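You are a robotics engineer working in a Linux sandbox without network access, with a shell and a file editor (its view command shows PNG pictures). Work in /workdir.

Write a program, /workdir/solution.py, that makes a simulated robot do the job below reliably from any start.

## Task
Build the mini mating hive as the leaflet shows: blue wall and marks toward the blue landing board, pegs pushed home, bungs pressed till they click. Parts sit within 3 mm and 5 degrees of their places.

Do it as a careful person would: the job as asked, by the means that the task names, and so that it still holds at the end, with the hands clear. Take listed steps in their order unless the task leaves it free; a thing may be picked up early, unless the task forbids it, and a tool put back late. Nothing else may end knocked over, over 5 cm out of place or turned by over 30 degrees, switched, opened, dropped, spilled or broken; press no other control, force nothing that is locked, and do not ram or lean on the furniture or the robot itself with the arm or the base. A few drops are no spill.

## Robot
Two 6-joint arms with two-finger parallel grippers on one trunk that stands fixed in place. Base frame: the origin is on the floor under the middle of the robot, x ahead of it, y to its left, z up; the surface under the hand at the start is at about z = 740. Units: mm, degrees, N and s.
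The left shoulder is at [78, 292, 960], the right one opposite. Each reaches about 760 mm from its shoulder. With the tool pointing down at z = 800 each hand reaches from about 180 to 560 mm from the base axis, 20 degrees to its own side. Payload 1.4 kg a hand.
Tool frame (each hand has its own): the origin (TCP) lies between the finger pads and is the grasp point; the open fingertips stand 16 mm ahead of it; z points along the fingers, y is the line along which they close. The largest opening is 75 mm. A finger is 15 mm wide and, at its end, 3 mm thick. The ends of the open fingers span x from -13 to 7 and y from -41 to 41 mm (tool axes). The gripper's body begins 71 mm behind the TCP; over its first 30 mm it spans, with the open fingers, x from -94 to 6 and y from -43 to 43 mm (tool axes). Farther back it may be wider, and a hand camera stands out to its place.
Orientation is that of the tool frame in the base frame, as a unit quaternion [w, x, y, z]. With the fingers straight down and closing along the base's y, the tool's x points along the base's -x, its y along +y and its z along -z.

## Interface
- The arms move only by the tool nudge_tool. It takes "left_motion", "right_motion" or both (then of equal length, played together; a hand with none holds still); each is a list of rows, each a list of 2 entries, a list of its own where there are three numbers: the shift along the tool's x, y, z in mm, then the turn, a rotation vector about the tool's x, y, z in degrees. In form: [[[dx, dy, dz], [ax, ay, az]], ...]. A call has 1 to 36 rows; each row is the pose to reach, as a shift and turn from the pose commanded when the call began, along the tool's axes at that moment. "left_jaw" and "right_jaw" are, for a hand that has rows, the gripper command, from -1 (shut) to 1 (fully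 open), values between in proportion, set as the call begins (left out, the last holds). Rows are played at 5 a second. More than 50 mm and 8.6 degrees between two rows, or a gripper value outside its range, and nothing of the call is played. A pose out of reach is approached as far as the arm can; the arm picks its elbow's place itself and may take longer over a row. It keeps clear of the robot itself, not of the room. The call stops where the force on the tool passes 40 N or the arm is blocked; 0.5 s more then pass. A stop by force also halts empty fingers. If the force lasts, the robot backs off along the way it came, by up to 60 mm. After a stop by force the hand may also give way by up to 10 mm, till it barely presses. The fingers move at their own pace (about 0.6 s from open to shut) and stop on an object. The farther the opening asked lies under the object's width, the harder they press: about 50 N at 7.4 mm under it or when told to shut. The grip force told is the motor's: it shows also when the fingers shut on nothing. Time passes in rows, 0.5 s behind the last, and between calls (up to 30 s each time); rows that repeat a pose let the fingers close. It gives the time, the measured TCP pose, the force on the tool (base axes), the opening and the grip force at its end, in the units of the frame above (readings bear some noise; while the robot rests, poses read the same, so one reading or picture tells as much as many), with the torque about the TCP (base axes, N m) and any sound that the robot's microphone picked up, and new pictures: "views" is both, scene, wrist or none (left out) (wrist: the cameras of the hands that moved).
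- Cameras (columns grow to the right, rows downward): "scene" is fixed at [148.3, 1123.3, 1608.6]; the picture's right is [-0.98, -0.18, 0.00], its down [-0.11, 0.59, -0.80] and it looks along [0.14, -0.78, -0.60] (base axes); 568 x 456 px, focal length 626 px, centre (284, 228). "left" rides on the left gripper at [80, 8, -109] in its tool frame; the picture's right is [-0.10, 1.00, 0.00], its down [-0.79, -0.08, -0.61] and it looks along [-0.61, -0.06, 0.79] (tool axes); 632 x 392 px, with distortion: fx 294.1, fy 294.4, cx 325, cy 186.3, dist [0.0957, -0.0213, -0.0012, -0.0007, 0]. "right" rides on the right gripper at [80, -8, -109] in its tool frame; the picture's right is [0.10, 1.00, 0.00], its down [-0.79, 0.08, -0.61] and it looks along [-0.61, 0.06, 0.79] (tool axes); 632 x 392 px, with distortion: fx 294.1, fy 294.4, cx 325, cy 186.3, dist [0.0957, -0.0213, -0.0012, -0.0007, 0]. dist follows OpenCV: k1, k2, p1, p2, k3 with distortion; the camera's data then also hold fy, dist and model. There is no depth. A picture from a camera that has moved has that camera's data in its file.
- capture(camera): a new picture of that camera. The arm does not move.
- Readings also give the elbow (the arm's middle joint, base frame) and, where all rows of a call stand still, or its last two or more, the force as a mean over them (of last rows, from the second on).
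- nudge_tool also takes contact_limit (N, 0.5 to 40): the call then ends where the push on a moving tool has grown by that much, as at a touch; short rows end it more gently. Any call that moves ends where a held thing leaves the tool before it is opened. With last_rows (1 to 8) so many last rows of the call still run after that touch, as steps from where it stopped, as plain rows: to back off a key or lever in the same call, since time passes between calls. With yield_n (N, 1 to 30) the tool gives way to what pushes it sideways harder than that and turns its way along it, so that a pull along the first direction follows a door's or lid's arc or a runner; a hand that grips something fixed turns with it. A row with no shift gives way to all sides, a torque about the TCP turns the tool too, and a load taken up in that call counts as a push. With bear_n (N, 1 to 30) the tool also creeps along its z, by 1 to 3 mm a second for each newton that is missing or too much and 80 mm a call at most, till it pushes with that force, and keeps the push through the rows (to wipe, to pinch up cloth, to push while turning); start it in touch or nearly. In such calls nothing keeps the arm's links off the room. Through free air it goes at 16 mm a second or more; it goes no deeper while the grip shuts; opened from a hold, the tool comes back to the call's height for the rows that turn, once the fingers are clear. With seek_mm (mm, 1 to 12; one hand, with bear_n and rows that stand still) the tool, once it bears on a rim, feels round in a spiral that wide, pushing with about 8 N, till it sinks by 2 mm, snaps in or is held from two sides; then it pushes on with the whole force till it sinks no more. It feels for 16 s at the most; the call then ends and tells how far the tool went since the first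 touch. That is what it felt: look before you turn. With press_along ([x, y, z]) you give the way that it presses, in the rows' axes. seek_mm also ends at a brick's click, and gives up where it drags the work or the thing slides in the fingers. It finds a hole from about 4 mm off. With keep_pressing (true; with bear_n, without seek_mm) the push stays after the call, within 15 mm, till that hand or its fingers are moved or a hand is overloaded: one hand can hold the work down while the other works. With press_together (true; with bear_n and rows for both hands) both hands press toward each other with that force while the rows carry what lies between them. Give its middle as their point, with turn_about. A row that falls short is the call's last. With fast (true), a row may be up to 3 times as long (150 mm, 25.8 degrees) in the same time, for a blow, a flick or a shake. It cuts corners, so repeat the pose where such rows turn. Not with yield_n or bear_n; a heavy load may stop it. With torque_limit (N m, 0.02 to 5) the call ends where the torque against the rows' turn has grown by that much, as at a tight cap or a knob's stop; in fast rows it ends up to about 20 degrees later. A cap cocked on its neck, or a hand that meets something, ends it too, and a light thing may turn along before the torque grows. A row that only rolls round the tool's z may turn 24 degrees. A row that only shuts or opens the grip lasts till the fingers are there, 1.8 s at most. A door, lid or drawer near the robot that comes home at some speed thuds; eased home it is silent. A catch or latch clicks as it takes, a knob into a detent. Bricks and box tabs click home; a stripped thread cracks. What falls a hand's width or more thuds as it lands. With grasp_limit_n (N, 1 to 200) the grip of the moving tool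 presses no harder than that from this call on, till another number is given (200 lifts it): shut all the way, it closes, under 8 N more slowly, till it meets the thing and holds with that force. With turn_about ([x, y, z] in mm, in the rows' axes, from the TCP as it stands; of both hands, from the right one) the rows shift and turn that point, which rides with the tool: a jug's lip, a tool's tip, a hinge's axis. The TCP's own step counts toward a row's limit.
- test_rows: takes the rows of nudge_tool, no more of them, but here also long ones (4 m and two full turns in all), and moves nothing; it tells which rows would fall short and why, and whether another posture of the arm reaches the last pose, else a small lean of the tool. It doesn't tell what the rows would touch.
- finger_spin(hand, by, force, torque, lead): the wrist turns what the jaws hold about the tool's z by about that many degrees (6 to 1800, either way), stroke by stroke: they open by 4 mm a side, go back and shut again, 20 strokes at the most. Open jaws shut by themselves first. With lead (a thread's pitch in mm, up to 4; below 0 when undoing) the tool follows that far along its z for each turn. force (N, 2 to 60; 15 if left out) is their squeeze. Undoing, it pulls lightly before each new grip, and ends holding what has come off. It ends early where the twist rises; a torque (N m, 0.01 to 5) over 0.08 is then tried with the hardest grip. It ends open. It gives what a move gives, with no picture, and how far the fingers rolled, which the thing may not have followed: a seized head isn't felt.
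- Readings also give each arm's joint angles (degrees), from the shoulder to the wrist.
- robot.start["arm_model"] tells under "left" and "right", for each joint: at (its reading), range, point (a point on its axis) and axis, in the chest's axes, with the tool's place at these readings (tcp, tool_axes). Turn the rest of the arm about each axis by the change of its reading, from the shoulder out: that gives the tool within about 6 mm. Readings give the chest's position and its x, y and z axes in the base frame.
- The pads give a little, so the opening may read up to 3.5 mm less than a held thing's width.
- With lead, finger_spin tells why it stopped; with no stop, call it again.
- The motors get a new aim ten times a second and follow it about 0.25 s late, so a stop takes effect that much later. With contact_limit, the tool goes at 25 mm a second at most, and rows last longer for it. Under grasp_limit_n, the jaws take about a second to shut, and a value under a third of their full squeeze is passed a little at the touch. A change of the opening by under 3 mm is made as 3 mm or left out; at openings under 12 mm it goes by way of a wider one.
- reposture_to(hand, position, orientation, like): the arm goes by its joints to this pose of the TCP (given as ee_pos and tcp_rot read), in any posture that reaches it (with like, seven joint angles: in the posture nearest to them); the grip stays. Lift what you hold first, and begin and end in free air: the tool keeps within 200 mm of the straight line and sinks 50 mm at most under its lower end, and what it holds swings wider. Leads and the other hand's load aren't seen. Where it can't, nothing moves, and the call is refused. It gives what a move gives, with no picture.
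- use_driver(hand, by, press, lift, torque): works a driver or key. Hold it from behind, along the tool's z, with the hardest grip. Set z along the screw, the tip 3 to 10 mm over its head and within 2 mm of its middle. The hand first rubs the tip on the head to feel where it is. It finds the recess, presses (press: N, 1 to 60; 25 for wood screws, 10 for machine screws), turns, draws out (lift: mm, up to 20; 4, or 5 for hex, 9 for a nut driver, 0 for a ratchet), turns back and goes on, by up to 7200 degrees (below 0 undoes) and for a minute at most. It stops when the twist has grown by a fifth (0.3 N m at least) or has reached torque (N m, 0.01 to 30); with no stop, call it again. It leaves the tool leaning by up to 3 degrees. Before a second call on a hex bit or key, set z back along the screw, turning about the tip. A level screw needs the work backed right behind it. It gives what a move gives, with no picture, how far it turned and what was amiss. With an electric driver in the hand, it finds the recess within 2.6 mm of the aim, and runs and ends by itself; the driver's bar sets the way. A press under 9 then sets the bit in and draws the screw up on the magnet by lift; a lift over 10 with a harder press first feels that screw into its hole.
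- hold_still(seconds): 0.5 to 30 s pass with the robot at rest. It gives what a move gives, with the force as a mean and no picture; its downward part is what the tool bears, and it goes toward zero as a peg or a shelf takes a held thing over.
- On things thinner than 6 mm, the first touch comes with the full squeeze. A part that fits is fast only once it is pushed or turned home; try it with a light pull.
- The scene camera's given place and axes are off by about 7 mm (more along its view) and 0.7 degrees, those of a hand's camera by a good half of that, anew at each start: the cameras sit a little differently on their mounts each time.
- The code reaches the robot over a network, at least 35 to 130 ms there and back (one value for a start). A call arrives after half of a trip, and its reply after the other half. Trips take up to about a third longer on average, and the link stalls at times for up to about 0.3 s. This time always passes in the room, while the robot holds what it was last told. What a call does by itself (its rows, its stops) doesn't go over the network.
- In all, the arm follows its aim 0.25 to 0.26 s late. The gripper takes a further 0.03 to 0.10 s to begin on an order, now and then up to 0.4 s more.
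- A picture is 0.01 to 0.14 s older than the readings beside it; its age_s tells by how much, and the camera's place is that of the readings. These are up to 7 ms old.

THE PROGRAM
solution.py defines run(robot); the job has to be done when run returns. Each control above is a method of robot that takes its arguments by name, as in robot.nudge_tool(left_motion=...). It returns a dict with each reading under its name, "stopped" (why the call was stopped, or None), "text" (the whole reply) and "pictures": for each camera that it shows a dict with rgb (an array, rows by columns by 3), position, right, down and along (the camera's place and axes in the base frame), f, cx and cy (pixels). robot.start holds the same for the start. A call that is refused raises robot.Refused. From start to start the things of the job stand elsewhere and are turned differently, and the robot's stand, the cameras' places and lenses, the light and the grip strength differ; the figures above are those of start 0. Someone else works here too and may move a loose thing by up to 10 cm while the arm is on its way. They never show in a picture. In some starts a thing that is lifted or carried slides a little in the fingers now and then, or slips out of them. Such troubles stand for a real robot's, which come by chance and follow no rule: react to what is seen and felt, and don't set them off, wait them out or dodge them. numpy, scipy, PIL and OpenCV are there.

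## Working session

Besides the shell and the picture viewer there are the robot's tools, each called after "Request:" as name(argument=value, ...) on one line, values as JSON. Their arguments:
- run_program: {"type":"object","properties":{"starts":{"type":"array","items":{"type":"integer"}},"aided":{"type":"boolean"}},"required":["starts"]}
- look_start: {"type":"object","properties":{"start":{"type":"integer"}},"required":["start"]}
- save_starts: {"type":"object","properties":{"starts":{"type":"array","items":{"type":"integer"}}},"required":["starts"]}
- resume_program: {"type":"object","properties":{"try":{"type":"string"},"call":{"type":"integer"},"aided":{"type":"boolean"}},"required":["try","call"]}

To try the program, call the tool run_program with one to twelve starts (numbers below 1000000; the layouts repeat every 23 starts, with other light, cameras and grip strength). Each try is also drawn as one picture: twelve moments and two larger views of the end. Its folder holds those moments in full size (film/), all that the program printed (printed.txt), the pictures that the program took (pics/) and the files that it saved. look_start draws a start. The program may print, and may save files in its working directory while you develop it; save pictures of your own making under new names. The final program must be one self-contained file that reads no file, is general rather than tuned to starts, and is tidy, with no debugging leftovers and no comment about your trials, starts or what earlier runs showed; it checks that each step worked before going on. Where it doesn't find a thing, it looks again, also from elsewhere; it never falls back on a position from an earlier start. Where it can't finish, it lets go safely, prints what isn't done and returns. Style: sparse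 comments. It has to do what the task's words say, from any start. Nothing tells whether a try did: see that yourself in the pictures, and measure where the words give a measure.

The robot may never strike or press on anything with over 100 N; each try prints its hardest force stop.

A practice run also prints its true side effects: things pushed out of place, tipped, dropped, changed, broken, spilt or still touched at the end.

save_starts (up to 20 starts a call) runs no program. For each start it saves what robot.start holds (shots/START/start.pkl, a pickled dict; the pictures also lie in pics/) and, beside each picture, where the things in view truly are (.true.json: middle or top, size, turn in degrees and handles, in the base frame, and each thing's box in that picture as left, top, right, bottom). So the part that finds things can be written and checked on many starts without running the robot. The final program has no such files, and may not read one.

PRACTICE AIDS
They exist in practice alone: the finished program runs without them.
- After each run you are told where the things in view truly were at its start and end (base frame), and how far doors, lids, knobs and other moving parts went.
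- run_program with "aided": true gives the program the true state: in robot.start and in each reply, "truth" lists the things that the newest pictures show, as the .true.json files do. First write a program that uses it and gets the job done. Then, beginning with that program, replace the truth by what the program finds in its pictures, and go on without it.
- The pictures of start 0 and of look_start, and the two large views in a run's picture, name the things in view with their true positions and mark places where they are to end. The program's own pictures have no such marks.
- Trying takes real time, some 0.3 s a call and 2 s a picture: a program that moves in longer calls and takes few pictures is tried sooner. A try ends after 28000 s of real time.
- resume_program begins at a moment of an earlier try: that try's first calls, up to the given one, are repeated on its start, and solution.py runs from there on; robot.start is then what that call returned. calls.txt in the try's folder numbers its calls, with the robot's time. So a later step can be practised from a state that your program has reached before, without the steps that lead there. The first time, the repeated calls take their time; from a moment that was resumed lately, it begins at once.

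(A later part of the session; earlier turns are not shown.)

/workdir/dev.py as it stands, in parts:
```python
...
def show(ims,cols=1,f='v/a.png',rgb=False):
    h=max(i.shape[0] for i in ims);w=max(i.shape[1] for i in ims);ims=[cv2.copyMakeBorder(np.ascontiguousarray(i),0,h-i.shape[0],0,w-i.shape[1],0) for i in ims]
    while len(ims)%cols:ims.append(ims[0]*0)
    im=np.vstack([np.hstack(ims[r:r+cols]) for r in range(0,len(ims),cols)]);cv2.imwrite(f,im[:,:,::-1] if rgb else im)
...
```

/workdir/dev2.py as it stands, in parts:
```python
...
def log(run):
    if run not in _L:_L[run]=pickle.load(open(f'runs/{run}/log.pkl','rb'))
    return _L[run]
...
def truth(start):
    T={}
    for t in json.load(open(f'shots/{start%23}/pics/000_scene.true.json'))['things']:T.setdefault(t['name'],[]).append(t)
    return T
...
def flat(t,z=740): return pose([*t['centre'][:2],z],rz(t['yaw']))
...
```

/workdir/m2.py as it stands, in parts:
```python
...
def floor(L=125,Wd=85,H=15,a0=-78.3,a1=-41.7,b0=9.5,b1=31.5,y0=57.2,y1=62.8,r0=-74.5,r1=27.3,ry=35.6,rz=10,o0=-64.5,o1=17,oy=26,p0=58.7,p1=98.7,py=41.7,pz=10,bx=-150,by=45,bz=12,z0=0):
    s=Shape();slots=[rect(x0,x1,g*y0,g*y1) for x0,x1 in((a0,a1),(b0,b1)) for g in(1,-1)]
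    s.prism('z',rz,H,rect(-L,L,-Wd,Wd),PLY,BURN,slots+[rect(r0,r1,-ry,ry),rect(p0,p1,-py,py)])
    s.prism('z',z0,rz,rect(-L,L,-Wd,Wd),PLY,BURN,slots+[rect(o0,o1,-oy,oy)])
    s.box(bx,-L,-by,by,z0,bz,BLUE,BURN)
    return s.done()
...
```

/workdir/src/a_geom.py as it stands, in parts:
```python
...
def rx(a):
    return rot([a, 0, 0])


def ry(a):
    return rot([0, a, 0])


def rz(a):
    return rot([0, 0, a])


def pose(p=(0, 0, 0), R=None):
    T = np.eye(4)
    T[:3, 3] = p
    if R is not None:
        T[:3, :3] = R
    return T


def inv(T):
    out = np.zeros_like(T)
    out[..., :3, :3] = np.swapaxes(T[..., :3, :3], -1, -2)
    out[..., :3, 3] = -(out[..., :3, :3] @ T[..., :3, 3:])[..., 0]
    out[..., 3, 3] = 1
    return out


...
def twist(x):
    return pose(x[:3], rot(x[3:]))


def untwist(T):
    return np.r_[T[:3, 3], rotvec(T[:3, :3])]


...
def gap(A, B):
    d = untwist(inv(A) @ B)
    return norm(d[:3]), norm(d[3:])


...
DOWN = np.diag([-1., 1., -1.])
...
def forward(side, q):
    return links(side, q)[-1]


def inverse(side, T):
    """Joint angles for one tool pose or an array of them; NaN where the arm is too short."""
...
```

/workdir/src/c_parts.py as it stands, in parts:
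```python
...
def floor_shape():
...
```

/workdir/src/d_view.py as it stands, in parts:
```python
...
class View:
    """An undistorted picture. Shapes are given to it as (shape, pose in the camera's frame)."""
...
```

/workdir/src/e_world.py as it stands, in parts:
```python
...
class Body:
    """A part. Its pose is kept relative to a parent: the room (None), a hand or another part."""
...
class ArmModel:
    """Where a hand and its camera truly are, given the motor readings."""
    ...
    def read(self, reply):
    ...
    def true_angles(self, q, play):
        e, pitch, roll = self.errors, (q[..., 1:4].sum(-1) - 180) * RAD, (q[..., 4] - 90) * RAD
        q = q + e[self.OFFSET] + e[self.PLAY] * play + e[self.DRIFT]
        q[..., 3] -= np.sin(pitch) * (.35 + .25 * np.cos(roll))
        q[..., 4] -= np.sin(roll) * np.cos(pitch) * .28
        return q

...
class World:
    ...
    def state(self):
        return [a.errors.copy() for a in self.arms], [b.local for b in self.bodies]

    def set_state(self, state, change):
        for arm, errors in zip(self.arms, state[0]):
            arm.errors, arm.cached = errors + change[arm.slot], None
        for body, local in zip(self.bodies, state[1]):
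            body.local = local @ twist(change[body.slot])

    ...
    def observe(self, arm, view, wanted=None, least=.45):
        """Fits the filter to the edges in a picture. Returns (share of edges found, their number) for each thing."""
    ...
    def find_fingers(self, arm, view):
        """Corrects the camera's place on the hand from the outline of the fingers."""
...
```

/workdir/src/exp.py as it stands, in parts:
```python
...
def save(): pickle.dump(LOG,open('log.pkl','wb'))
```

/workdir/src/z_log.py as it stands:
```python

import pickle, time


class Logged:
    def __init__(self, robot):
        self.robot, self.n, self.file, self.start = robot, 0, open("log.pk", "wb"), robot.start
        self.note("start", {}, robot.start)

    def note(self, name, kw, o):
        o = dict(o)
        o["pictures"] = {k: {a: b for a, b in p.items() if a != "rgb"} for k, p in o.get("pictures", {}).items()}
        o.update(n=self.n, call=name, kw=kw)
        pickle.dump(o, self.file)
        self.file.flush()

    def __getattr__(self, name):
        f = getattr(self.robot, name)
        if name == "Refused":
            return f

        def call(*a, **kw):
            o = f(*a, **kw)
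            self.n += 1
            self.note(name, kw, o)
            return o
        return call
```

Request:
run_program(starts=[1,15,21], aided=true)

```text
start 1: the program ran to its end; ended at 258 s after 98 calls; force stops 0; side effects: none; picture: runs/008_start1/film.png
truly, at the start (base frame, mm): hive floor middle [445.0, 139.0, 747.0], turned -96.0 degrees; long side wall middle [520.0, 470.0, 807.0], turned -87.0 degrees; long side wall middle [553.0, 472.0, 807.0], turned -87.0 degrees; entrance wall middle [418.0, 465.0, 811.0], turned -87.0 degrees; vent wall middle [451.0, 467.0, 811.0], turned -87.0 degrees; feeder partition middle [487.0, 468.0, 800.0], turned -87.0 degrees; floor screen middle [286.0, 206.0, 750.0], turned 98.0 degrees; feeder cup middle [663.0, -261.0, 788.0], turned 42.0 degrees; feeder ladder middle [402.0, -283.0, 789.0], turned 66.0 degrees; mini frame middle [452.0, -118.0, 788.0], turned -114.0 degrees; mini frame middle [487.0, -133.0, 788.0], turned -114.0 degrees; mini frame middle [522.0, -149.0, 788.0], turned -114.0 degrees; mini frame middle [556.0, -164.0, 788.0], turned -114.0 degrees; entrance slide middle [203.0, 108.0, 798.0], turned -89.0 degrees; vent slide middle [249.0, 109.0, 798.0], turned -89.0 degrees; inner cover middle [254.0, -207.0, 751.0], turned -103.0 degrees
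truly, at the end (base frame, mm): hive floor middle [444.0, 139.0, 747.0], turned -96.0 degrees; long side wall middle [520.0, 470.0, 807.0], turned -87.0 degrees; long side wall middle [553.0, 472.0, 807.0], turned -87.0 degrees; entrance wall middle [418.0, 465.0, 811.0], turned -87.0 degrees; vent wall middle [451.0, 467.0, 811.0], turned -87.0 degrees; feeder partition middle [487.0, 468.0, 800.0], turned -87.0 degrees; floor screen middle [286.0, 206.0, 750.0], turned 98.0 degrees; feeder cup middle [663.0, -261.0, 788.0], turned 42.0 degrees; feeder ladder middle [402.0, -283.0, 789.0], turned 66.0 degrees; mini frame middle [452.0, -118.0, 788.0], turned -114.0 degrees; mini frame middle [487.0, -133.0, 788.0], turned -114.0 degrees; mini frame middle [522.0, -149.0, 788.0], turned -114.0 degrees; mini frame middle [556.0, -164.0, 788.0], turned -114.0 degrees; entrance slide middle [203.0, 108.0, 798.0], turned -89.0 degrees; vent slide middle [249.0, 109.0, 798.0], turned -89.0 degrees; inner cover middle [254.0, -207.0, 751.0], turned -103.0 degrees
iter pos [3.37 2.46 2.19 0.84 1.79] rot [0.81 0.36 0.26 0.17 0.23] last xyz [0.65 0.84 1.44]
d1 pos [4.01 2.29] rot [0.69 0.42] last xyz [0.91 0.45 2.05]
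d2 pos [3.34 2.62] rot [0.5  0.31] last xyz [1.04 0.59 2.33]
d3 pos [3.9  0.91] rot [0.67 0.17] last xyz [0.34 0.34 0.77]
ramp pos [3.26 1.19 1.55 1.64 2.23] rot [0.64 0.37 0.4  0.44 0.44] last xyz [1.06 1.01 1.68]
repost 1.0 [ 0.34  1.19 -1.03 -0.79  0.2   4.17]
centre [0.02 0.03 0.24 0.   0.06 0.11]
stopped in row 8 (left hand): the force on the tool changed by as much as was asked; the commanded pose now lies on the row's line, as far along as the tool got t: 245.8
 [384.5, 167.8, 768.6] [-0.5, 0.5, 4.0]
centre after stop [ 0.06  0.17  0.18 -0.08  0.29  0.11]
None t: 253.6
 [389.0, 165.8, 766.4] [1.0, 0.7, 2.3] ['t: 253.6', "left joints allow a turn about the tool's z of: [200.0, -40.0]"]
centre after bear [ 0.47  0.99  1.45 -1.13  0.77  1.05]

start 15: the program ran to its end; ended at 254 s after 98 calls; force stops 0; side effects: none; picture: runs/008_start15/film.png
truly, at the start (base frame, mm): hive floor middle [495.0, 130.0, 747.0], turned -90.0 degrees; long side wall middle [611.0, 448.0, 807.0], turned -78.0 degrees; long side wall middle [643.0, 455.0, 807.0], turned -78.0 degrees; entrance wall middle [511.0, 426.0, 811.0], turned -78.0 degrees; vent wall middle [543.0, 433.0, 811.0], turned -78.0 degrees; feeder partition middle [578.0, 441.0, 800.0], turned -78.0 degrees; floor screen middle [340.0, 241.0, 750.0], turned -76.0 degrees; feeder cup middle [611.0, -237.0, 788.0], turned 123.0 degrees; feeder ladder middle [514.0, -317.0, 789.0], turned -85.0 degrees; mini frame middle [527.0, -95.0, 788.0], turned -85.0 degrees; mini frame middle [565.0, -91.0, 788.0], turned -85.0 degrees; mini frame middle [603.0, -88.0, 788.0], turned -85.0 degrees; mini frame middle [641.0, -85.0, 788.0], turned -85.0 degrees; entrance slide middle [352.0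, -52.0, 744.0], turned 99.0 degrees; vent slide middle [287.0, 182.0, 752.0], turned -133.0 degrees; inner cover middle [355.0, -260.0, 751.0], turned 90.0 degrees
truly, at the end (base frame, mm): hive floor middle [495.0, 131.0, 747.0], turned -90.0 degrees; long side wall middle [611.0, 448.0, 807.0], turned -78.0 degrees; long side wall middle [643.0, 455.0, 807.0], turned -78.0 degrees; entrance wall middle [511.0, 426.0, 811.0], turned -78.0 degrees; vent wall middle [543.0, 433.0, 811.0], turned -78.0 degrees; feeder partition middle [578.0, 441.0, 800.0], turned -78.0 degrees; floor screen middle [340.0, 241.0, 750.0], turned -76.0 degrees; feeder cup middle [611.0, -237.0, 788.0], turned 123.0 degrees; feeder ladder middle [514.0, -317.0, 789.0], turned -85.0 degrees; mini frame middle [527.0, -95.0, 788.0], turned -85.0 degrees; mini frame middle [565.0, -91.0, 788.0], turned -85.0 degrees; mini frame middle [603.0, -88.0, 788.0], turned -85.0 degrees; mini frame middle [641.0, -85.0, 788.0], turned -85.0 degrees; entrance slide middle [352.0, -52.0, 744.0], turned 99.0 degrees; vent slide middle [287.0, 182.0, 752.0], turned -133.0 degrees; inner cover middle [355.0, -260.0, 751.0], turned 90.0 degrees
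iter pos [2.57 1.3  1.02 1.19 1.13] rot [0.63 0.27 0.25 0.26 0.28] last xyz [0.53 0.63 0.77]
d1 pos [3.33 2.05] rot [0.64 0.32] last xyz [0.67 0.33 1.91]
d2 pos [3.03 1.99] rot [0.5  0.36] last xyz [1.23 1.11 1.09]
d3 pos [3.64 1.05] rot [0.67 0.24] last xyz [0.48 0.72 0.59]
ramp pos [3.03 1.58 2.67 2.06 1.85] rot [0.6  0.23 0.52 0.38 0.36] last xyz [0.54 1.49 0.95]
repost 0.9 [ 0.17  0.99 -1.14 -0.89  0.17  3.88]
centre [ 0.07  0.25 -0.21  0.18  0.1   0.07]
stopped in row 8 (left hand): the force on the tool changed by as much as was asked; the commanded pose now lies on the row's line, as far along as the tool got t: 241.9
 [384.8, 167.6, 765.7] [-0.6, 1.0, 3.4]
centre after stop [-0.    0.22 -0.11  0.15  0.42  0.06]
None t: 249.3
 [389.3, 165.0, 765.0] [1.2, -0.3, 2.4] ['t: 249.3', "left joints allow a turn about the tool's z of: [200.0, -40.0]"]
centre after bear [ 0.28  0.71  1.43 -1.13  0.74  0.88]

start 21: the program ran to its end; ended at 252 s after 98 calls; force stops 0; side effects: none; picture: runs/008_start21/film.png
truly, at the start (base frame, mm): hive floor middle [462.0, 163.0, 747.0], turned -91.0 degrees; long side wall middle [529.0, 497.0, 807.0], turned -92.0 degrees; long side wall middle [562.0, 496.0, 807.0], turned -92.0 degrees; entrance wall middle [426.0, 501.0, 811.0], turned -92.0 degrees; vent wall middle [459.0, 500.0, 811.0], turned -92.0 degrees; feeder partition middle [496.0, 498.0, 800.0], turned -92.0 degrees; floor screen middle [292.0, 272.0, 750.0], turned -79.0 degrees; feeder cup middle [498.0, -224.0, 788.0], turned -6.0 degrees; feeder ladder middle [399.0, -333.0, 789.0], turned -19.0 degrees; mini frame middle [453.0, -89.0, 788.0], turned -83.0 degrees; mini frame middle [491.0, -84.0, 788.0], turned -83.0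 degrees; mini frame middle [528.0, -79.0, 788.0], turned -83.0 degrees; mini frame middle [566.0, -75.0, 788.0], turned -83.0 degrees; entrance slide middle [265.0, 174.0, 798.0], turned -93.0 degrees; vent slide middle [311.0, 171.0, 798.0], turned -93.0 degrees; inner cover middle [341.0, -139.0, 751.0], turned -91.0 degrees
truly, at the end (base frame, mm): hive floor middle [462.0, 163.0, 747.0], turned -91.0 degrees; long side wall middle [529.0, 497.0, 807.0], turned -92.0 degrees; long side wall middle [562.0, 496.0, 807.0], turned -92.0 degrees; entrance wall middle [426.0, 501.0, 811.0], turned -92.0 degrees; vent wall middle [459.0, 500.0, 811.0], turned -92.0 degrees; feeder partition middle [496.0, 498.0, 800.0], turned -92.0 degrees; floor screen middle [292.0, 272.0, 750.0], turned -79.0 degrees; feeder cup middle [498.0, -224.0, 788.0], turned -6.0 degrees; feeder ladder middle [399.0, -333.0, 789.0], turned -19.0 degrees; mini frame middle [453.0, -89.0, 788.0], turned -83.0 degrees; mini frame middle [491.0, -84.0, 788.0], turned -83.0 degrees; mini frame middle [528.0, -79.0, 788.0], turned -83.0 degrees; mini frame middle [566.0, -75.0, 788.0], turned -83.0 degrees; entrance slide middle [265.0, 174.0, 798.0], turned -93.0 degrees; vent slide middle [311.0, 171.0, 798.0], turned -93.0 degrees; inner cover middle [341.0, -139.0, 751.0], turned -91.0 degrees
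iter pos [3.12 1.49 2.68 2.83 1.84] rot [0.79 0.26 0.41 0.45 0.24] last xyz [0.82 0.92 1.36]
d1 pos [3.89 1.83] rot [0.74 0.36] last xyz [0.37 0.49 1.72]
d2 pos [2.27 1.53] rot [0.28 0.28] last xyz [0.44 0.58 1.35]
d3 pos [3.71 2.37] rot [0.65 0.3 ] last xyz [0.37 0.37 2.31]
ramp pos [3.42 1.49 2.13 1.67 1.86] rot [0.59 0.4  0.4  0.32 0.32] last xyz [1.35 0.59 1.13]
repost 0.9 [ 0.23  1.22 -0.99 -0.85  0.11  4.47]
centre [-0.01  0.25 -0.05  0.17  0.09 -0.05]
stopped in row 8 (left hand): the force on the tool changed by as much as was asked; the commanded pose now lies on the row's line, as far along as the tool got t: 239.8
 [385.3, 169.4, 774.7] [-0.5, 0.4, 2.5]
centre after stop [ 0.08  0.53 -0.05 -0.12  0.28  0.13]
None t: 247.1
 [391.5, 168.8, 773.2] [0.5, 0.7, 4.1] ['t: 247.1', "left joints allow a turn about the tool's z of: [200.0, -40.0]"]
centre after bear [ 0.5   1.11  1.35 -0.97  0.7   1.05]
```

```bash
cd /workdir; cat >> dev2.py <<'E'
def log2(run,pics=False):
    L=[];f=open(f'runs/{run}/log.pk','rb')
    while True:
        try:L.append(pickle.load(f))
        except EOFError:break
    return L
def pic(run,o,cam):
    return dict(o['pictures'][cam],rgb=np.ascontiguousarray(cv2.imread(f"runs/{run}/pics/{o['n']:03d}_{cam}.png")[:,:,::-1]))
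E
python3 - <<'E'
exec(open('dev2.py').read())
L=log2('008_start21');A=ArmModel(World(),'left');A.read(L[0]);C=forward(1,A.q);q=A.q;c=q
for o in L[1:51]:
    r=o['kw']['left_motion'];C=C@twist(np.r_[r[-1][0],r[-1][1]]);A.read(o);c2=inverse(1,C)
    print(o['n'],len(r),'dc',c2-c,'dq',A.q-q,'c-q',c2-A.q);q=A.q;c=c2
E
```

```text
1 7 dc [11.08 11.38 -9.29 -2.07  0.82 51.58] dq [10.75 10.41 -8.13 -1.32  0.22 49.17] c-q [ 0.33  0.98 -1.16 -0.75  0.6   2.41]
2 9 dc [-1.32  7.91 -1.7  -6.21  0.   48.68] dq [-0.6   7.45 -1.12 -6.45  0.07 48.83] c-q [-0.39  1.43 -1.74 -0.5   0.53  2.26]
3 2 dc [-0.71  0.66  1.74 -1.95  0.98  2.05] dq [-0.66  0.89 -0.07 -1.91  0.63  3.46] c-q [-0.44  1.2   0.07 -0.54  0.88  0.85]
4 2 dc [-0.04 -2.47 -0.07  0.54  0.35 -3.03] dq [-0.18 -0.11 -0.13  0.18  0.38 -1.3 ] c-q [-0.3  -1.17  0.13 -0.18  0.85 -0.87]
5 2 dc [ 0.69 -0.13  0.93 -0.72 -0.85 -0.11] dq [ 0.33  0.01  0.79 -0.6  -0.06 -0.18] c-q [ 0.06 -1.31  0.27 -0.3   0.06 -0.79]
6 2 dc [-0.51 -0.14 -1.78  1.36 -0.06  1.64] dq [-0.3  -0.08 -0.29  0.39  0.01  0.08] c-q [-0.14 -1.37 -1.22  0.67 -0.01  0.77]
7 2 dc [ 0.51 -0.06 -0.33 -0.67  0.01 -0.77] dq [ 0.3  -0.31 -0.06 -0.15 -0.    0.01] c-q [ 0.07 -1.12 -1.49  0.15  0.   -0.01]
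8 18 dc [-0.21  3.32 -2.2   2.49 -0.99 -0.11] dq [-0.33  1.62 -3.32  2.25 -0.52 -0.02] c-q [ 0.19  0.58 -0.37  0.39 -0.47 -0.1 ]
9 18 dc [ 0.19  0.58 -0.37  0.39 -0.47 -0.1 ] dq [ 0.26  0.87 -0.58  0.62 -0.42  0.02] c-q [ 0.11  0.28 -0.16  0.16 -0.52 -0.23]
10 22 dc [ 0.03 -2.03  2.76 -1.6   1.48  0.51] dq [-0.01 -1.78  2.68 -1.32  0.99  0.01] c-q [ 0.15  0.03 -0.08 -0.13 -0.03  0.27]
11 22 dc [ 0.15  0.03 -0.08 -0.13 -0.03  0.27] dq [ 0.02  0.2   0.02 -0.26 -0.01  0.5 ] c-q [ 0.27 -0.13 -0.18  0.01 -0.05  0.05]
12 32 dc [ 0.23  0.28 -1.09  1.05 -0.52 -0.7 ] dq [ 0.32  0.11 -0.95  0.84 -0.2  -0.37] c-q [ 0.19  0.04 -0.33  0.23 -0.37 -0.28]
13 32 dc [ 0.19  0.04 -0.33  0.23 -0.37 -0.28] dq [ 0.16  0.2  -0.27  0.12 -0.29 -0.24] c-q [ 0.21 -0.12 -0.39  0.33 -0.44 -0.32]
14 5 dc [-1.07  2.24 -2.04  0.85  1.44 -1.1 ] dq [-0.6   0.95 -1.31  0.52  0.19 -0.67] c-q [-0.27  1.16 -1.12  0.66  0.81 -0.75]
15 5 dc [ 0.27  0.12 -0.23 -0.66  0.17  0.75] dq [ 0.08  0.11 -0.1  -0.01  0.3  -0.02] c-q [-0.08  1.17 -1.24  0.01  0.67  0.02]
16 5 dc [-0.27 -1.17 -0.12 -0.01 -1.44 -0.02] dq [-0.07 -0.03 -0.54 -0.03 -0.17  0.03] c-q [-0.28  0.03 -0.82  0.03 -0.6  -0.03]
17 5 dc [ 0.28 -0.03  2.13 -0.03  1.28  0.03] dq [ 0.08  0.05  0.76  0.14  0.19 -0.03] c-q [-0.08 -0.05  0.56 -0.14  0.49  0.03]
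18 5 dc [-0.28  0.05 -1.78 -0.66 -1.28 -0.03] dq [-0.11 -0.05  0.01 -0.34 -0.2   0.02] c-q [-0.24  0.05 -1.24 -0.47 -0.58 -0.02]
19 2 dc [ 1.21 -2.36  3.63 -1.4  -0.32  1.57] dq [ 0.61 -0.47  1.19 -0.96  0.    0.67] c-q [ 0.36 -1.84  1.2  -0.91 -0.9   0.89]
20 2 dc [ 0.1  -0.79  0.31 -0.23 -0.32  0.12] dq [ 0.02 -0.96  0.48 -0.45 -0.27  0.22] c-q [ 0.44 -1.68  1.02 -0.69 -0.94  0.79]
21 2 dc [ 0.08  2.88 -2.09  1.59 -0.04 -1.65] dq [-0.09  0.09  0.11  0.14 -0.45 -0.31] c-q [ 0.62  1.11 -1.18  0.76 -0.53 -0.55]
22 2 dc [ 0.18  0.07 -0.29  0.08  1.58  1.53] dq [ 0.36  0.1  -0.61  0.39  0.24  0.13] c-q [ 0.44  1.08 -0.87  0.46  0.81  0.85]
23 2 dc [-0.87 -1.08  2.07 -1.44  0.17  0.08] dq [-0.37 -0.04  0.61 -0.47  0.19  0.17] c-q [-0.06  0.04  0.59 -0.51  0.8   0.76]
24 18 dc [-0.18 -0.23 -0.29  1.22 -1.18 -1.19] dq [-0.08 -0.06  0.41  0.5  -0.09 -0.21] c-q [-0.16 -0.13 -0.11  0.2  -0.29 -0.22]
25 18 dc [-0.16 -0.13 -0.11  0.2  -0.29 -0.22] dq [-0.09 -0.01 -0.02  0.2  -0.2  -0.28] c-q [-0.24 -0.26 -0.2   0.21 -0.38 -0.15]
26 22 dc [ 0.42  0.75 -1.5   0.26  0.66  0.61] dq [ 0.03  0.61 -1.15  0.15  0.22  0.4 ] c-q [ 0.15 -0.12 -0.55  0.31  0.06  0.06]
27 22 dc [ 0.15 -0.12 -0.55  0.31  0.06  0.06] dq [ 0.03 -0.19 -0.86  0.53  0.09 -0.07] c-q [ 0.27 -0.05 -0.25  0.1   0.04  0.2 ]
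28 32 dc [-0.37 -1.25  2.71 -1.33  0.49 -0.35] dq [-0.08 -0.5   2.56 -1.25  0.29 -0.02] c-q [-0.01 -0.79 -0.1   0.02  0.24 -0.14]
29 32 dc [-0.01 -0.79 -0.1   0.02  0.24 -0.14] dq [-0.04 -0.87 -0.04  0.07  0.3  -0.09] c-q [ 0.02 -0.71 -0.16 -0.02  0.18 -0.19]
30 5 dc [ 0.73  1.88 -1.01 -0.95 -1.74  1.83] dq [ 0.36  0.06  0.05 -0.43 -0.54  0.82] c-q [ 0.38  1.11 -1.23 -0.54 -1.02  0.83]
31 5 dc [ 0.13  0.07 -0.34  1.36 -0.38  0.06] dq [ 0.02  0.01 -0.07  0.22 -0.34  0.27] c-q [ 0.49  1.17 -1.5   0.6  -1.07  0.62]
32 5 dc [ 0.1   0.06 -0.27 -1.36 -0.05 -1.59] dq [ 0.06  0.06 -0.43 -0.22 -0.32 -0.29] c-q [ 0.53  1.18 -1.33 -0.54 -0.79 -0.68]
33 5 dc [-0.53 -1.18  2.39  1.36  1.7   1.53] dq [-0.13 -0.    0.03  0.56  0.21  0.08] c-q [0.13 0.   1.03 0.26 0.71 0.77]
34 5 dc [ 0.29 -0.    0.13 -1.36  0.07 -0.77] dq [ 0.15 -0.01  0.41 -0.22  0.09  0.04] c-q [ 0.27  0.01  0.75 -0.89  0.68 -0.04]
35 2 dc [ 0.08  1.4  -2.05 -0.22 -0.68  1.1 ] dq [-0.01  0.5  -0.7  -0.08 -0.08  0.14] c-q [ 0.36  0.91 -0.6  -1.03  0.08  0.92]
36 2 dc [ 0.08 -2.08  1.78 -0.14  0.6   0.15] dq [-0.   -0.06  0.11 -0.31  0.07  0.12] c-q [ 0.45 -1.11  1.07 -0.86  0.61  0.95]
37 2 dc [ 0.09 -0.07  0.18  1.71 -0.61 -0.95] dq [ 0.03 -0.03  0.66  0.1  -0.09 -0.1 ] c-q [ 0.5  -1.15  0.6   0.75  0.09  0.1 ]
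38 2 dc [ 0.05 -0.04 -1.97  0.07  0.61  0.8 ] dq [ 0.05 -0.05 -0.18  0.25  0.12  0.13] c-q [ 0.51 -1.14 -1.19  0.57  0.59  0.77]
39 2 dc [-0.51  1.14 -0.29 -1.43 -1.28 -0.77] dq [-0.09  0.04 -0.51 -0.25 -0.14 -0.1 ] c-q [ 0.09 -0.04 -0.97 -0.61 -0.55  0.1 ]
40 18 dc [-0.25 -0.45  1.38  0.94  1.65 -0.54] dq [-0.16 -0.01  0.31  0.26  0.89 -0.18] c-q [-0.01 -0.48  0.1   0.08  0.21 -0.26]
41 18 dc [-0.01 -0.48  0.1   0.08  0.21 -0.26] dq [-0.09 -0.05 -0.    0.21  0.27 -0.24] c-q [ 0.07 -0.91  0.19 -0.06  0.15 -0.28]
42 22 dc [-0.52  2.95 -3.13  1.48 -1.33 -0.89] dq [-0.28  2.13 -2.79  1.4  -1.02 -1.07] c-q [-0.17 -0.09 -0.15  0.03 -0.16 -0.09]
43 22 dc [-0.17 -0.09 -0.15  0.03 -0.16 -0.09] dq [-0.11 -0.   -0.29  0.11 -0.21 -0.17] c-q [-0.23 -0.17 -0.   -0.06 -0.12 -0.01]
44 32 dc [-0.3  -0.84  1.38 -0.67  0.13  0.61] dq [-0.36 -0.42  1.53 -0.76  0.08  0.37] c-q [-0.17 -0.6  -0.15  0.03 -0.06  0.23]
45 32 dc [-0.17 -0.6  -0.15  0.03 -0.06  0.23] dq [-0.18 -0.47 -0.05 -0.02 -0.01  0.24] c-q [-0.16 -0.72 -0.25  0.08 -0.12  0.22]
46 5 dc [ 1.55  2.5  -2.37  1.72  1.18  1.51] dq [ 0.85  0.23 -1.02  0.97  0.32  0.85] c-q [ 0.54  1.54 -1.6   0.83  0.74  0.89]
47 5 dc [ 0.28  0.49 -0.71  0.15  0.1   0.12] dq [ 0.15  0.5  -0.71  0.18  0.02  0.19] c-q [ 0.66  1.53 -1.6   0.8   0.82  0.83]
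48 5 dc [ 0.13 -1.53  1.6  -0.8   0.08 -1.65] dq [ 0.42 -0.01  0.33 -0.03  0.31 -0.16] c-q [ 0.37  0.01 -0.33  0.03  0.6  -0.67]
49 5 dc [-0.92 -0.01 -0.89 -0.03 -1.46  1.53] dq [-0.38 -0.03 -0.4  -0.08 -0.22  0.08] c-q [-0.17  0.03 -0.83  0.08 -0.64  0.78]
50 5 dc [ 0.51 -0.03  1.78  0.68  0.64 -0.78] dq [0.31 0.05 0.37 0.19 0.1  0.11] c-q [ 0.03 -0.05  0.58  0.57 -0.1  -0.11]
```

```bash
cd /workdir; cat > src/t5.py <<'E'
def ori(yaw=0,pitch=0,lean=0): return rz(yaw)@ry(-pitch)@rx(lean)@DOWN
def run(robot):
    robot=Logged(robot);W=World();A=ArmModel(W,'left');o=robot.start;A.read(o);S=dict(c=A.q.copy(),o=o);sd=1
    F=[t for t in o['truth'] if t['name']=='hive floor'][0]['centre']
    def play(cs,**kw):
        C=forward(sd,S['c']);rows=[untwist(inv(C)@forward(sd,c)) for c in cs]
        o=robot.nudge_tool(left_motion=[[r[:3].tolist(),r[3:].tolist()] for r in rows],**kw);S['c']=np.array(cs[-1]);A.read(o);S['o']=o;return o
    def go(T,**kw):
        q=inverse(sd,T);c=S['c'];n=int(max(*(np.array(gap(forward(sd,c),T))/[30,6]),1))+1
        return play([c+(q-c)*k/n for k in range(1,n+1)]+[q]*2,**kw)
    go(pose([350,150,1000],ori(0)));go(pose([F[0]-20,F[1],960],ori(0,10)),views='wrist');go(pose([F[0]+20,F[1]+30,930],ori(30,0)),views='wrist')
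    go(pose([F[0]+30,F[1],890],ori(0,0)),views='wrist');c0=S['c'].copy()
    amp=np.array([1.3,2.6,2.6,1.9,1.9,1.9]);per=np.array([36,48,44,40,32,28])
    for k in range(1,100):
        ph=(k/per+.25)%1;play([c0+amp*(1-4*abs(ph-.5))*[1,1,-1,1,1,1]],views='wrist')
    rng=np.random.default_rng(2);d=np.zeros(6)
    for k in range(50):
        d=.6*d+rng.normal(size=6)*amp*.6;d=np.clip(d,-amp*1.3,amp*1.3);c=c0+d;play([(S['c']+c)/2,c],views='wrist')
        if k%5==0:play([c],views='wrist')
E
cat src/a_geom.py src/b_shape.py src/d_view.py src/e_world.py src/z_log.py src/t5.py > solution.py
```

```text
(no output)
```

Request:
run_program(starts=[1,7], aided=true)

```text
start 1: the program ran to its end; ended at 155 s after 163 calls; force stops 0; side effects: none; picture: runs/009_start1/film.png
truly, at the start (base frame, mm): hive floor middle [445.0, 139.0, 747.0], turned -96.0 degrees; long side wall middle [520.0, 470.0, 807.0], turned -87.0 degrees; long side wall middle [553.0, 472.0, 807.0], turned -87.0 degrees; entrance wall middle [418.0, 465.0, 811.0], turned -87.0 degrees; vent wall middle [451.0, 467.0, 811.0], turned -87.0 degrees; feeder partition middle [487.0, 468.0, 800.0], turned -87.0 degrees; floor screen middle [286.0, 206.0, 750.0], turned 98.0 degrees; feeder cup middle [663.0, -261.0, 788.0], turned 42.0 degrees; feeder ladder middle [402.0, -283.0, 789.0], turned 66.0 degrees; mini frame middle [452.0, -118.0, 788.0], turned -114.0 degrees; mini frame middle [487.0, -133.0, 788.0], turned -114.0 degrees; mini frame middle [522.0, -149.0, 788.0], turned -114.0 degrees; mini frame middle [556.0, -164.0, 788.0], turned -114.0 degrees; entrance slide middle [203.0, 108.0, 798.0], turned -89.0 degrees; vent slide middle [249.0, 109.0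, 798.0], turned -89.0 degrees; inner cover middle [254.0, -207.0, 751.0], turned -103.0 degrees
truly, at the end (base frame, mm): hive floor middle [445.0, 139.0, 747.0], turned -96.0 degrees; long side wall middle [520.0, 470.0, 807.0], turned -87.0 degrees; long side wall middle [553.0, 472.0, 807.0], turned -87.0 degrees; entrance wall middle [418.0, 465.0, 811.0], turned -87.0 degrees; vent wall middle [451.0, 467.0, 811.0], turned -87.0 degrees; feeder partition middle [487.0, 468.0, 800.0], turned -87.0 degrees; floor screen middle [286.0, 206.0, 750.0], turned 98.0 degrees; feeder cup middle [663.0, -261.0, 788.0], turned 42.0 degrees; feeder ladder middle [402.0, -283.0, 789.0], turned 66.0 degrees; mini frame middle [452.0, -118.0, 788.0], turned -114.0 degrees; mini frame middle [487.0, -133.0, 788.0], turned -114.0 degrees; mini frame middle [522.0, -149.0, 788.0], turned -114.0 degrees; mini frame middle [556.0, -164.0, 788.0], turned -114.0 degrees; entrance slide middle [203.0, 108.0, 798.0], turned -89.0 degrees; vent slide middle [249.0, 109.0, 798.0], turned -89.0 degrees; inner cover middle [254.0, -207.0, 751.0], turned -103.0 degrees

start 7: the program crashed; ended at 2 s after 1 calls; force stops 0; side effects: none; picture: runs/009_start7/film.png
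truly, at the start (base frame, mm): hive floor middle [509.0, 32.0, 747.0], turned -84.0 degrees; long side wall middle [595.0, 379.0, 807.0], turned -77.0 degrees; long side wall middle [627.0, 386.0, 807.0], turned -77.0 degrees; entrance wall middle [495.0, 356.0, 811.0], turned -77.0 degrees; vent wall middle [527.0, 364.0, 811.0], turned -77.0 degrees; feeder partition middle [563.0, 371.0, 800.0], turned -77.0 degrees; floor screen middle [306.0, 135.0, 750.0], turned -92.0 degrees; feeder cup middle [664.0, -321.0, 788.0], turned -54.0 degrees; feeder ladder middle [710.0, -410.0, 789.0], turned -11.0 degrees; mini frame middle [462.0, -201.0, 788.0], turned -92.0 degrees; mini frame middle [500.0, -203.0, 788.0], turned -92.0 degrees; mini frame middle [538.0, -204.0, 788.0], turned -92.0 degrees; mini frame middle [576.0, -206.0, 788.0], turned -92.0 degrees; entrance slide middle [276.0, 29.0, 798.0], turned -90.0 degrees; vent slide middle [322.0, 30.0, 798.0], turned -90.0 degrees; inner cover middle [329.0, -252.0, 751.0], turned -90.0 degrees
truly, at the end (base frame, mm): hive floor middle [509.0, 32.0, 747.0], turned -84.0 degrees; long side wall middle [595.0, 379.0, 807.0], turned -77.0 degrees; long side wall middle [627.0, 386.0, 807.0], turned -77.0 degrees; entrance wall middle [495.0, 356.0, 811.0], turned -77.0 degrees; vent wall middle [527.0, 364.0, 811.0], turned -77.0 degrees; feeder partition middle [563.0, 371.0, 800.0], turned -77.0 degrees; floor screen middle [306.0, 135.0, 750.0], turned -92.0 degrees; feeder cup middle [664.0, -321.0, 788.0], turned -54.0 degrees; feeder ladder middle [710.0, -410.0, 789.0], turned -11.0 degrees; mini frame middle [462.0, -201.0, 788.0], turned -92.0 degrees; mini frame middle [500.0, -203.0, 788.0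], turned -92.0 degrees; mini frame middle [538.0, -204.0, 788.0], turned -92.0 degrees; mini frame middle [576.0, -206.0, 788.0], turned -92.0 degrees; entrance slide middle [276.0, 29.0, 798.0], turned -90.0 degrees; vent slide middle [322.0, 30.0, 798.0], turned -90.0 degrees; inner cover middle [329.0, -252.0, 751.0], turned -90.0 degrees
  r = _umath_linalg.det(a, signature=signature)
Traceback (most recent call last):
  File "solution.py", line 655, in run
    go(pose([350,150,1000],ori(0)));go(pose([F[0]-20,F[1],960],ori(0,10)),views='wrist');go(pose([F[0]+20,F[1]+30,930],ori(30,0)),views='wrist')
                                    ~~^^^^^^^^^^^^^^^^^^^^^^^^^^^^^^^^^^^^^^^^^^^^^^^^^^
  File "solution.py", line 654, in go
    return play([c+(q-c)*k/n for k in range(1,n+1)]+[q]*2,**kw)
  File "solution.py", line 650, in play
    C=forward(sd,S['c']);rows=[untwist(inv(C)@forward(sd,c)) for c in cs]
                               ~~~~~~~^^^^^^^^^^^^^^^^^^^^^^
  File "solution.py", line 71, in untwist
    return np.r_[T[:3, 3], rotvec(T[:3, :3])]
                           ~~~~~~^^^^^^^^^^^
  File "solution.py", line 31, in rotvec
    return Rotation.from_matrix(R).as_rotvec(degrees=True)
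           ~~~~~~~~~~~~~~~~~~~~^^^
  File "scipy/spatial/transform/_rotation.pyx", line 1159, in scipy.spatial.transform._rotation.Rotation.from_matrix
numpy.linalg.LinAlgError: SVD did not converge
```

```bash
cd /workdir; cat > f3.py <<'E'
exec(open('dev2.py').read())
run='009_start1';L=log2(run)
W=World();W.arms+=[ArmModel(W,'left'),ArmModel(W,'right')];A=W.arms[0]
for a in W.arms:a.read(L[0])
W.find_fingers(A,View(pic(run,L[0],'left')))
Fl=Body(W,'floor',floor_shape(),flat(truth(1)['hive floor'][0])@pose([12.5,0,0]),[.3,.3,.01,.01,.01,.3])
C=forward(1,A.q);D=[]
for o in L[1:]:
    r=o['kw']['left_motion'];C=C@twist(np.r_[r[-1][0],r[-1][1]]);A.read(o)
    if 'left' not in o['pictures']:continue
    v=View(pic(run,o,'left'))
    if o['n']<=4:W.observe(A,v);continue
    st=W.state();P=W.P.copy();d=np.arange(len(P))[A.slot][A.DRIFT];W.P=np.zeros_like(P);W.P[d,d]=.5**2;W.SLACK=np.zeros(6)+1e-8
    res=W.observe(A,v);res=W.observe(A,v) if 0 else res
    tr=A.true_angles(A.q,A.play)-A.errors[A.OFFSET];W.set_state(st,np.zeros(len(P)));W.P=P
    D.append(np.r_[inverse(1,C),A.q,tr,res[Fl][0]])
D=np.array(D);np.save('v/D.npy',D)
E
python3 f3.py; python3 -c "import matplotlib" ; cat >> dev2.py <<'E'
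def plot(series,w=420,h=330,title=''):
    im=np.full((h,w,3),255,np.uint8);X=np.concatenate([s[0] for s in series]);Y=np.concatenate([s[1] for s in series]);x0,x1,y0,y1=X.min(),X.max(),Y.min(),Y.max()
    f=lambda x,y:(int(35+(x-x0)/(x1-x0+1e-9)*(w-45)),int(h-20-(y-y0)/(y1-y0+1e-9)*(h-40)))
    for lo,hi,ax in((x0,x1,0),(y0,y1,1)):
        st=10**np.floor(np.log10((hi-lo)/2+1e-9));st*=1 if (hi-lo)/st<8 else 2 if (hi-lo)/st<14 else 5
        for t in np.arange(np.ceil(lo/st),hi/st)*st:
            a,b=(f(t,y0),f(t,y1)) if ax==0 else (f(x0,t),f(x1,t));cv2.line(im,a,b,(220,220,220));cv2.putText(im,f'{t:.3g}',(a[0]-10,h-5) if ax==0 else (0,a[1]+4),0,.38,(0,0,0),1,cv2.LINE_AA)
    for s,c in zip(series,[(200,0,0),(0,0,220),(0,150,0),(200,120,0),(150,0,150),(0,150,150)]*3):
        p=[f(*z) for z in zip(s[0],s[1])]
        if len(s)<3:
            for a,b in zip(p,p[1:]):cv2.line(im,a,b,c,1,cv2.LINE_AA)
        for a in p:cv2.circle(im,a,2,c,-1)
    cv2.putText(im,title,(40,14),0,.5,(0,0,0),1,cv2.LINE_AA);return im
E
python3 - <<'E'
exec(open('dev2.py').read())
D=np.load('v/D.npy');c,q,t=D[:,:6],D[:,6:12],D[:,12:18];print(D[:,18].min());m=c[:99].mean(0);ims=[]
for j in range(6):
    ims+=[plot([(c[:99,j]-m[j],q[:99,j]-m[j]),(c[:99,j]-m[j],t[:99,j]-m[j])],title=f'J{j+1} reading(red) true(blue) vs cmd'),plot([(c[:99,j]-q[:99,j],q[:99,j]-t[:99,j],0),(c[99:,j]-q[99:,j],q[99:,j]-t[99:,j],0)],title='reading-true vs c-q')]
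show(ims,4)
E
```

```text
[ WARN:0@0.568] global loadsave.cpp:275 findDecoder imread_('runs/009_start1/pics/004_left.png'): can't open/read file: check file path/integrity
Traceback (most recent call last):
  File "/workdir/f3.py", line 11, in <module>
    v=View(pic(run,o,'left'))
           ~~~^^^^^^^^^^^^^^
  File "<string>", line 89, in pic
TypeError: 'NoneType' object is not subscriptable
Traceback (most recent call last):
  File "<string>", line 1, in <module>
    import matplotlib
ModuleNotFoundError: No module named 'matplotlib'
Traceback (most recent call last):
  File "<stdin>", line 2, in <module>
FileNotFoundError: [Errno 2] No such file or directory: 'v/D.npy'
```

View /workdir/v/a.png

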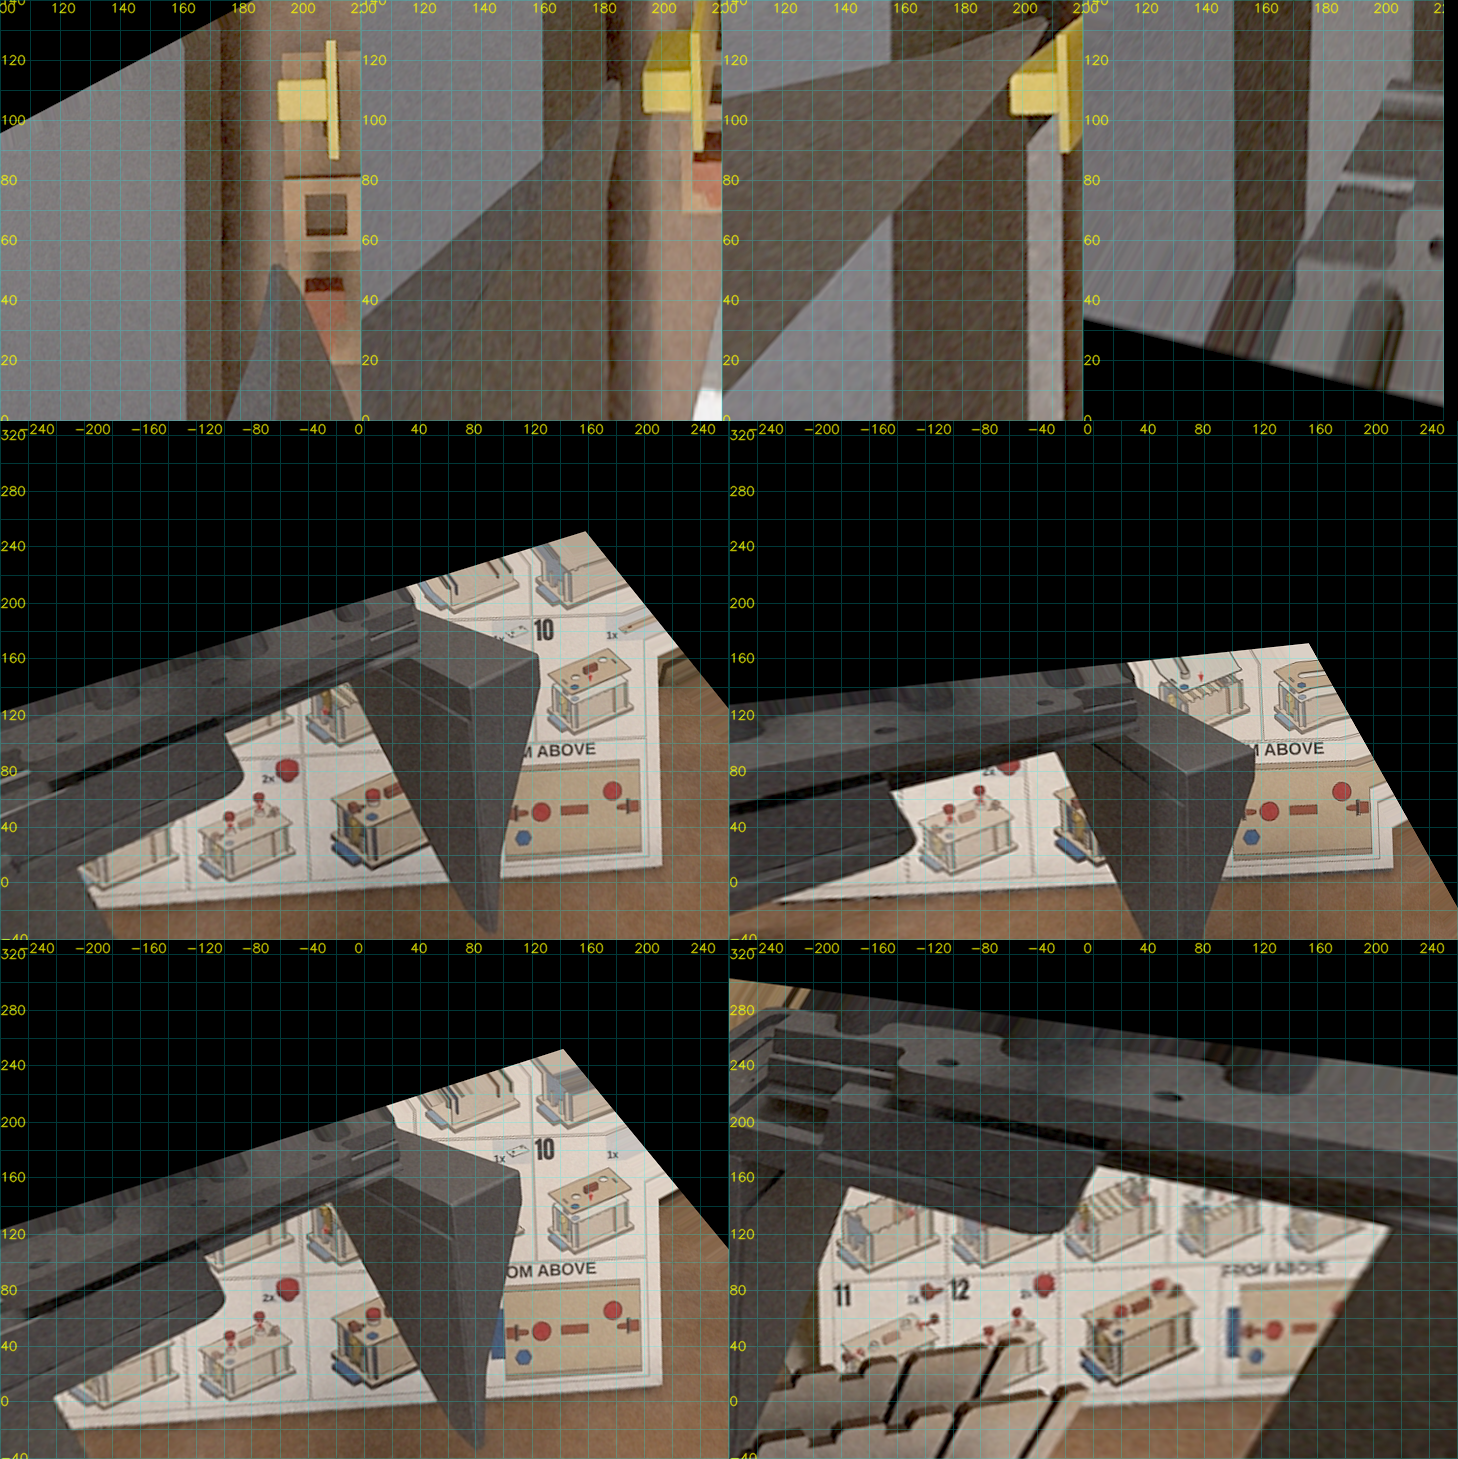

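```bash
cd /workdir; ls runs/009_start1/pics | grep png | tr '\n' ' '; ls runs/006_start21/pics | grep -c png
```

```text
000_left.png 000_right.png 000_scene.png 002_left.png 003_left.png 005_left.png 006_left.png 007_left.png 008_left.png 009_left.png 011_left.png 012_left.png 013_left.png 014_left.png 015_left.png 016_left.png 018_left.png 019_left.png 020_left.png 021_left.png 022_left.png 023_left.png 025_left.png 026_left.png 027_left.png 028_left.png 029_left.png 030_left.png 032_left.png 033_left.png 034_left.png 035_left.png 036_left.png 037_left.png 038_left.png 040_left.png 041_left.png 042_left.png 043_left.png 044_left.png 045_left.png 047_left.png 048_left.png 049_left.png 050_left.png 051_left.png 052_left.png 054_left.png 055_left.png 056_left.png 057_left.png 058_left.png 059_left.png 061_left.png 062_left.png 063_left.png 064_left.png 065_left.png 066_left.png 068_left.png 069_left.png 070_left.png 071_left.png 072_left.png 073_left.png 075_left.png 076_left.png 077_left.png 078_left.png 079_left.png 080_left.png 082_left.png 083_left.png 084_left.png 085_left.png 086_left.png 087_left.png 089_left.png 090_left.png 091_left.png 092_left.png 093_left.png 094_left.png 096_left.png 097_left.png 098_left.png 099_left.png 100_left.png 101_left.png 103_left.png 104_left.png 105_left.png 106_left.png 107_left.png 108_left.png 109_left.png 111_left.png 112_left.png 113_left.png 114_left.png 115_left.png 116_left.png 117_left.png 119_left.png 120_left.png 121_left.png 122_left.png 123_left.png 124_left.png 126_left.png 127_left.png 128_left.png 129_left.png 130_left.png 131_left.png 133_left.png 134_left.png 135_left.png 136_left.png 137_left.png 138_left.png 140_left.png 141_left.png 142_left.png 143_left.png 144_left.png 145_left.png 147_left.png 148_left.png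 149_left.png 150_left.png 151_left.png 152_left.png 154_left.png 155_left.png 156_left.png 157_left.png 158_left.png 159_left.png 160_left.png 162_left.png 163_left.png 164_left.png 165_left.png 166_left.png 167_left.png 168_left.png 170_left.png 171_left.png 172_left.png 173_left.png 174_left.png 175_left.png 176_left.png 178_left.png 179_left.png 180_left.png 181_left.png 182_left.png 183_left.png 184_left.png 185_left.png 187_left.png 188_left.png 189_left.png 40
```

```bash
cd /workdir; python3 - <<'E'
s=open('dev2.py').read()
s=s.replace("""        except EOFError:break
    return L""","""        except EOFError:break
    import glob
    for cam in ('left','right','scene'):
        fs=sorted(glob.glob(f'runs/{run}/pics/*_{cam}.png'),key=lambda x:int(os.path.basename(x).split('_')[0]));ps=[o['pictures'][cam] for o in L if cam in o['pictures']]
        for p,x in zip(ps,fs if len(fs)<=len(ps)+1 else fs[-len(ps):]):p['file']=x
    return L""").replace("""cv2.imread(f"runs/{run}/pics/{o['n']:03d}_{cam}.png")""","""cv2.imread(o['pictures'][cam]['file'])""")
open('dev2.py','w').write(s)
E
rm v/a.png; python3 f3.py; python3 - <<'E'
exec(open('dev2.py').read())
D=np.load('v/D.npy');c,q,t=D[:,:6],D[:,6:12],D[:,12:18];print(D[:,18].min());m=c[:99].mean(0);ims=[]
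for j in range(6):
    ims+=[plot([(c[:99,j]-m[j],q[:99,j]-m[j]),(c[:99,j]-m[j],t[:99,j]-m[j])],title=f'J{j+1} reading(red) true(blue) vs cmd'),plot([(c[:99,j]-q[:99,j],q[:99,j]-t[:99,j],0),(c[99:,j]-q[99:,j],q[99:,j]-t[99:,j],0)],title='reading-true vs c-q')]
show(ims,4)
E
```

```text
0.927710843373494
```

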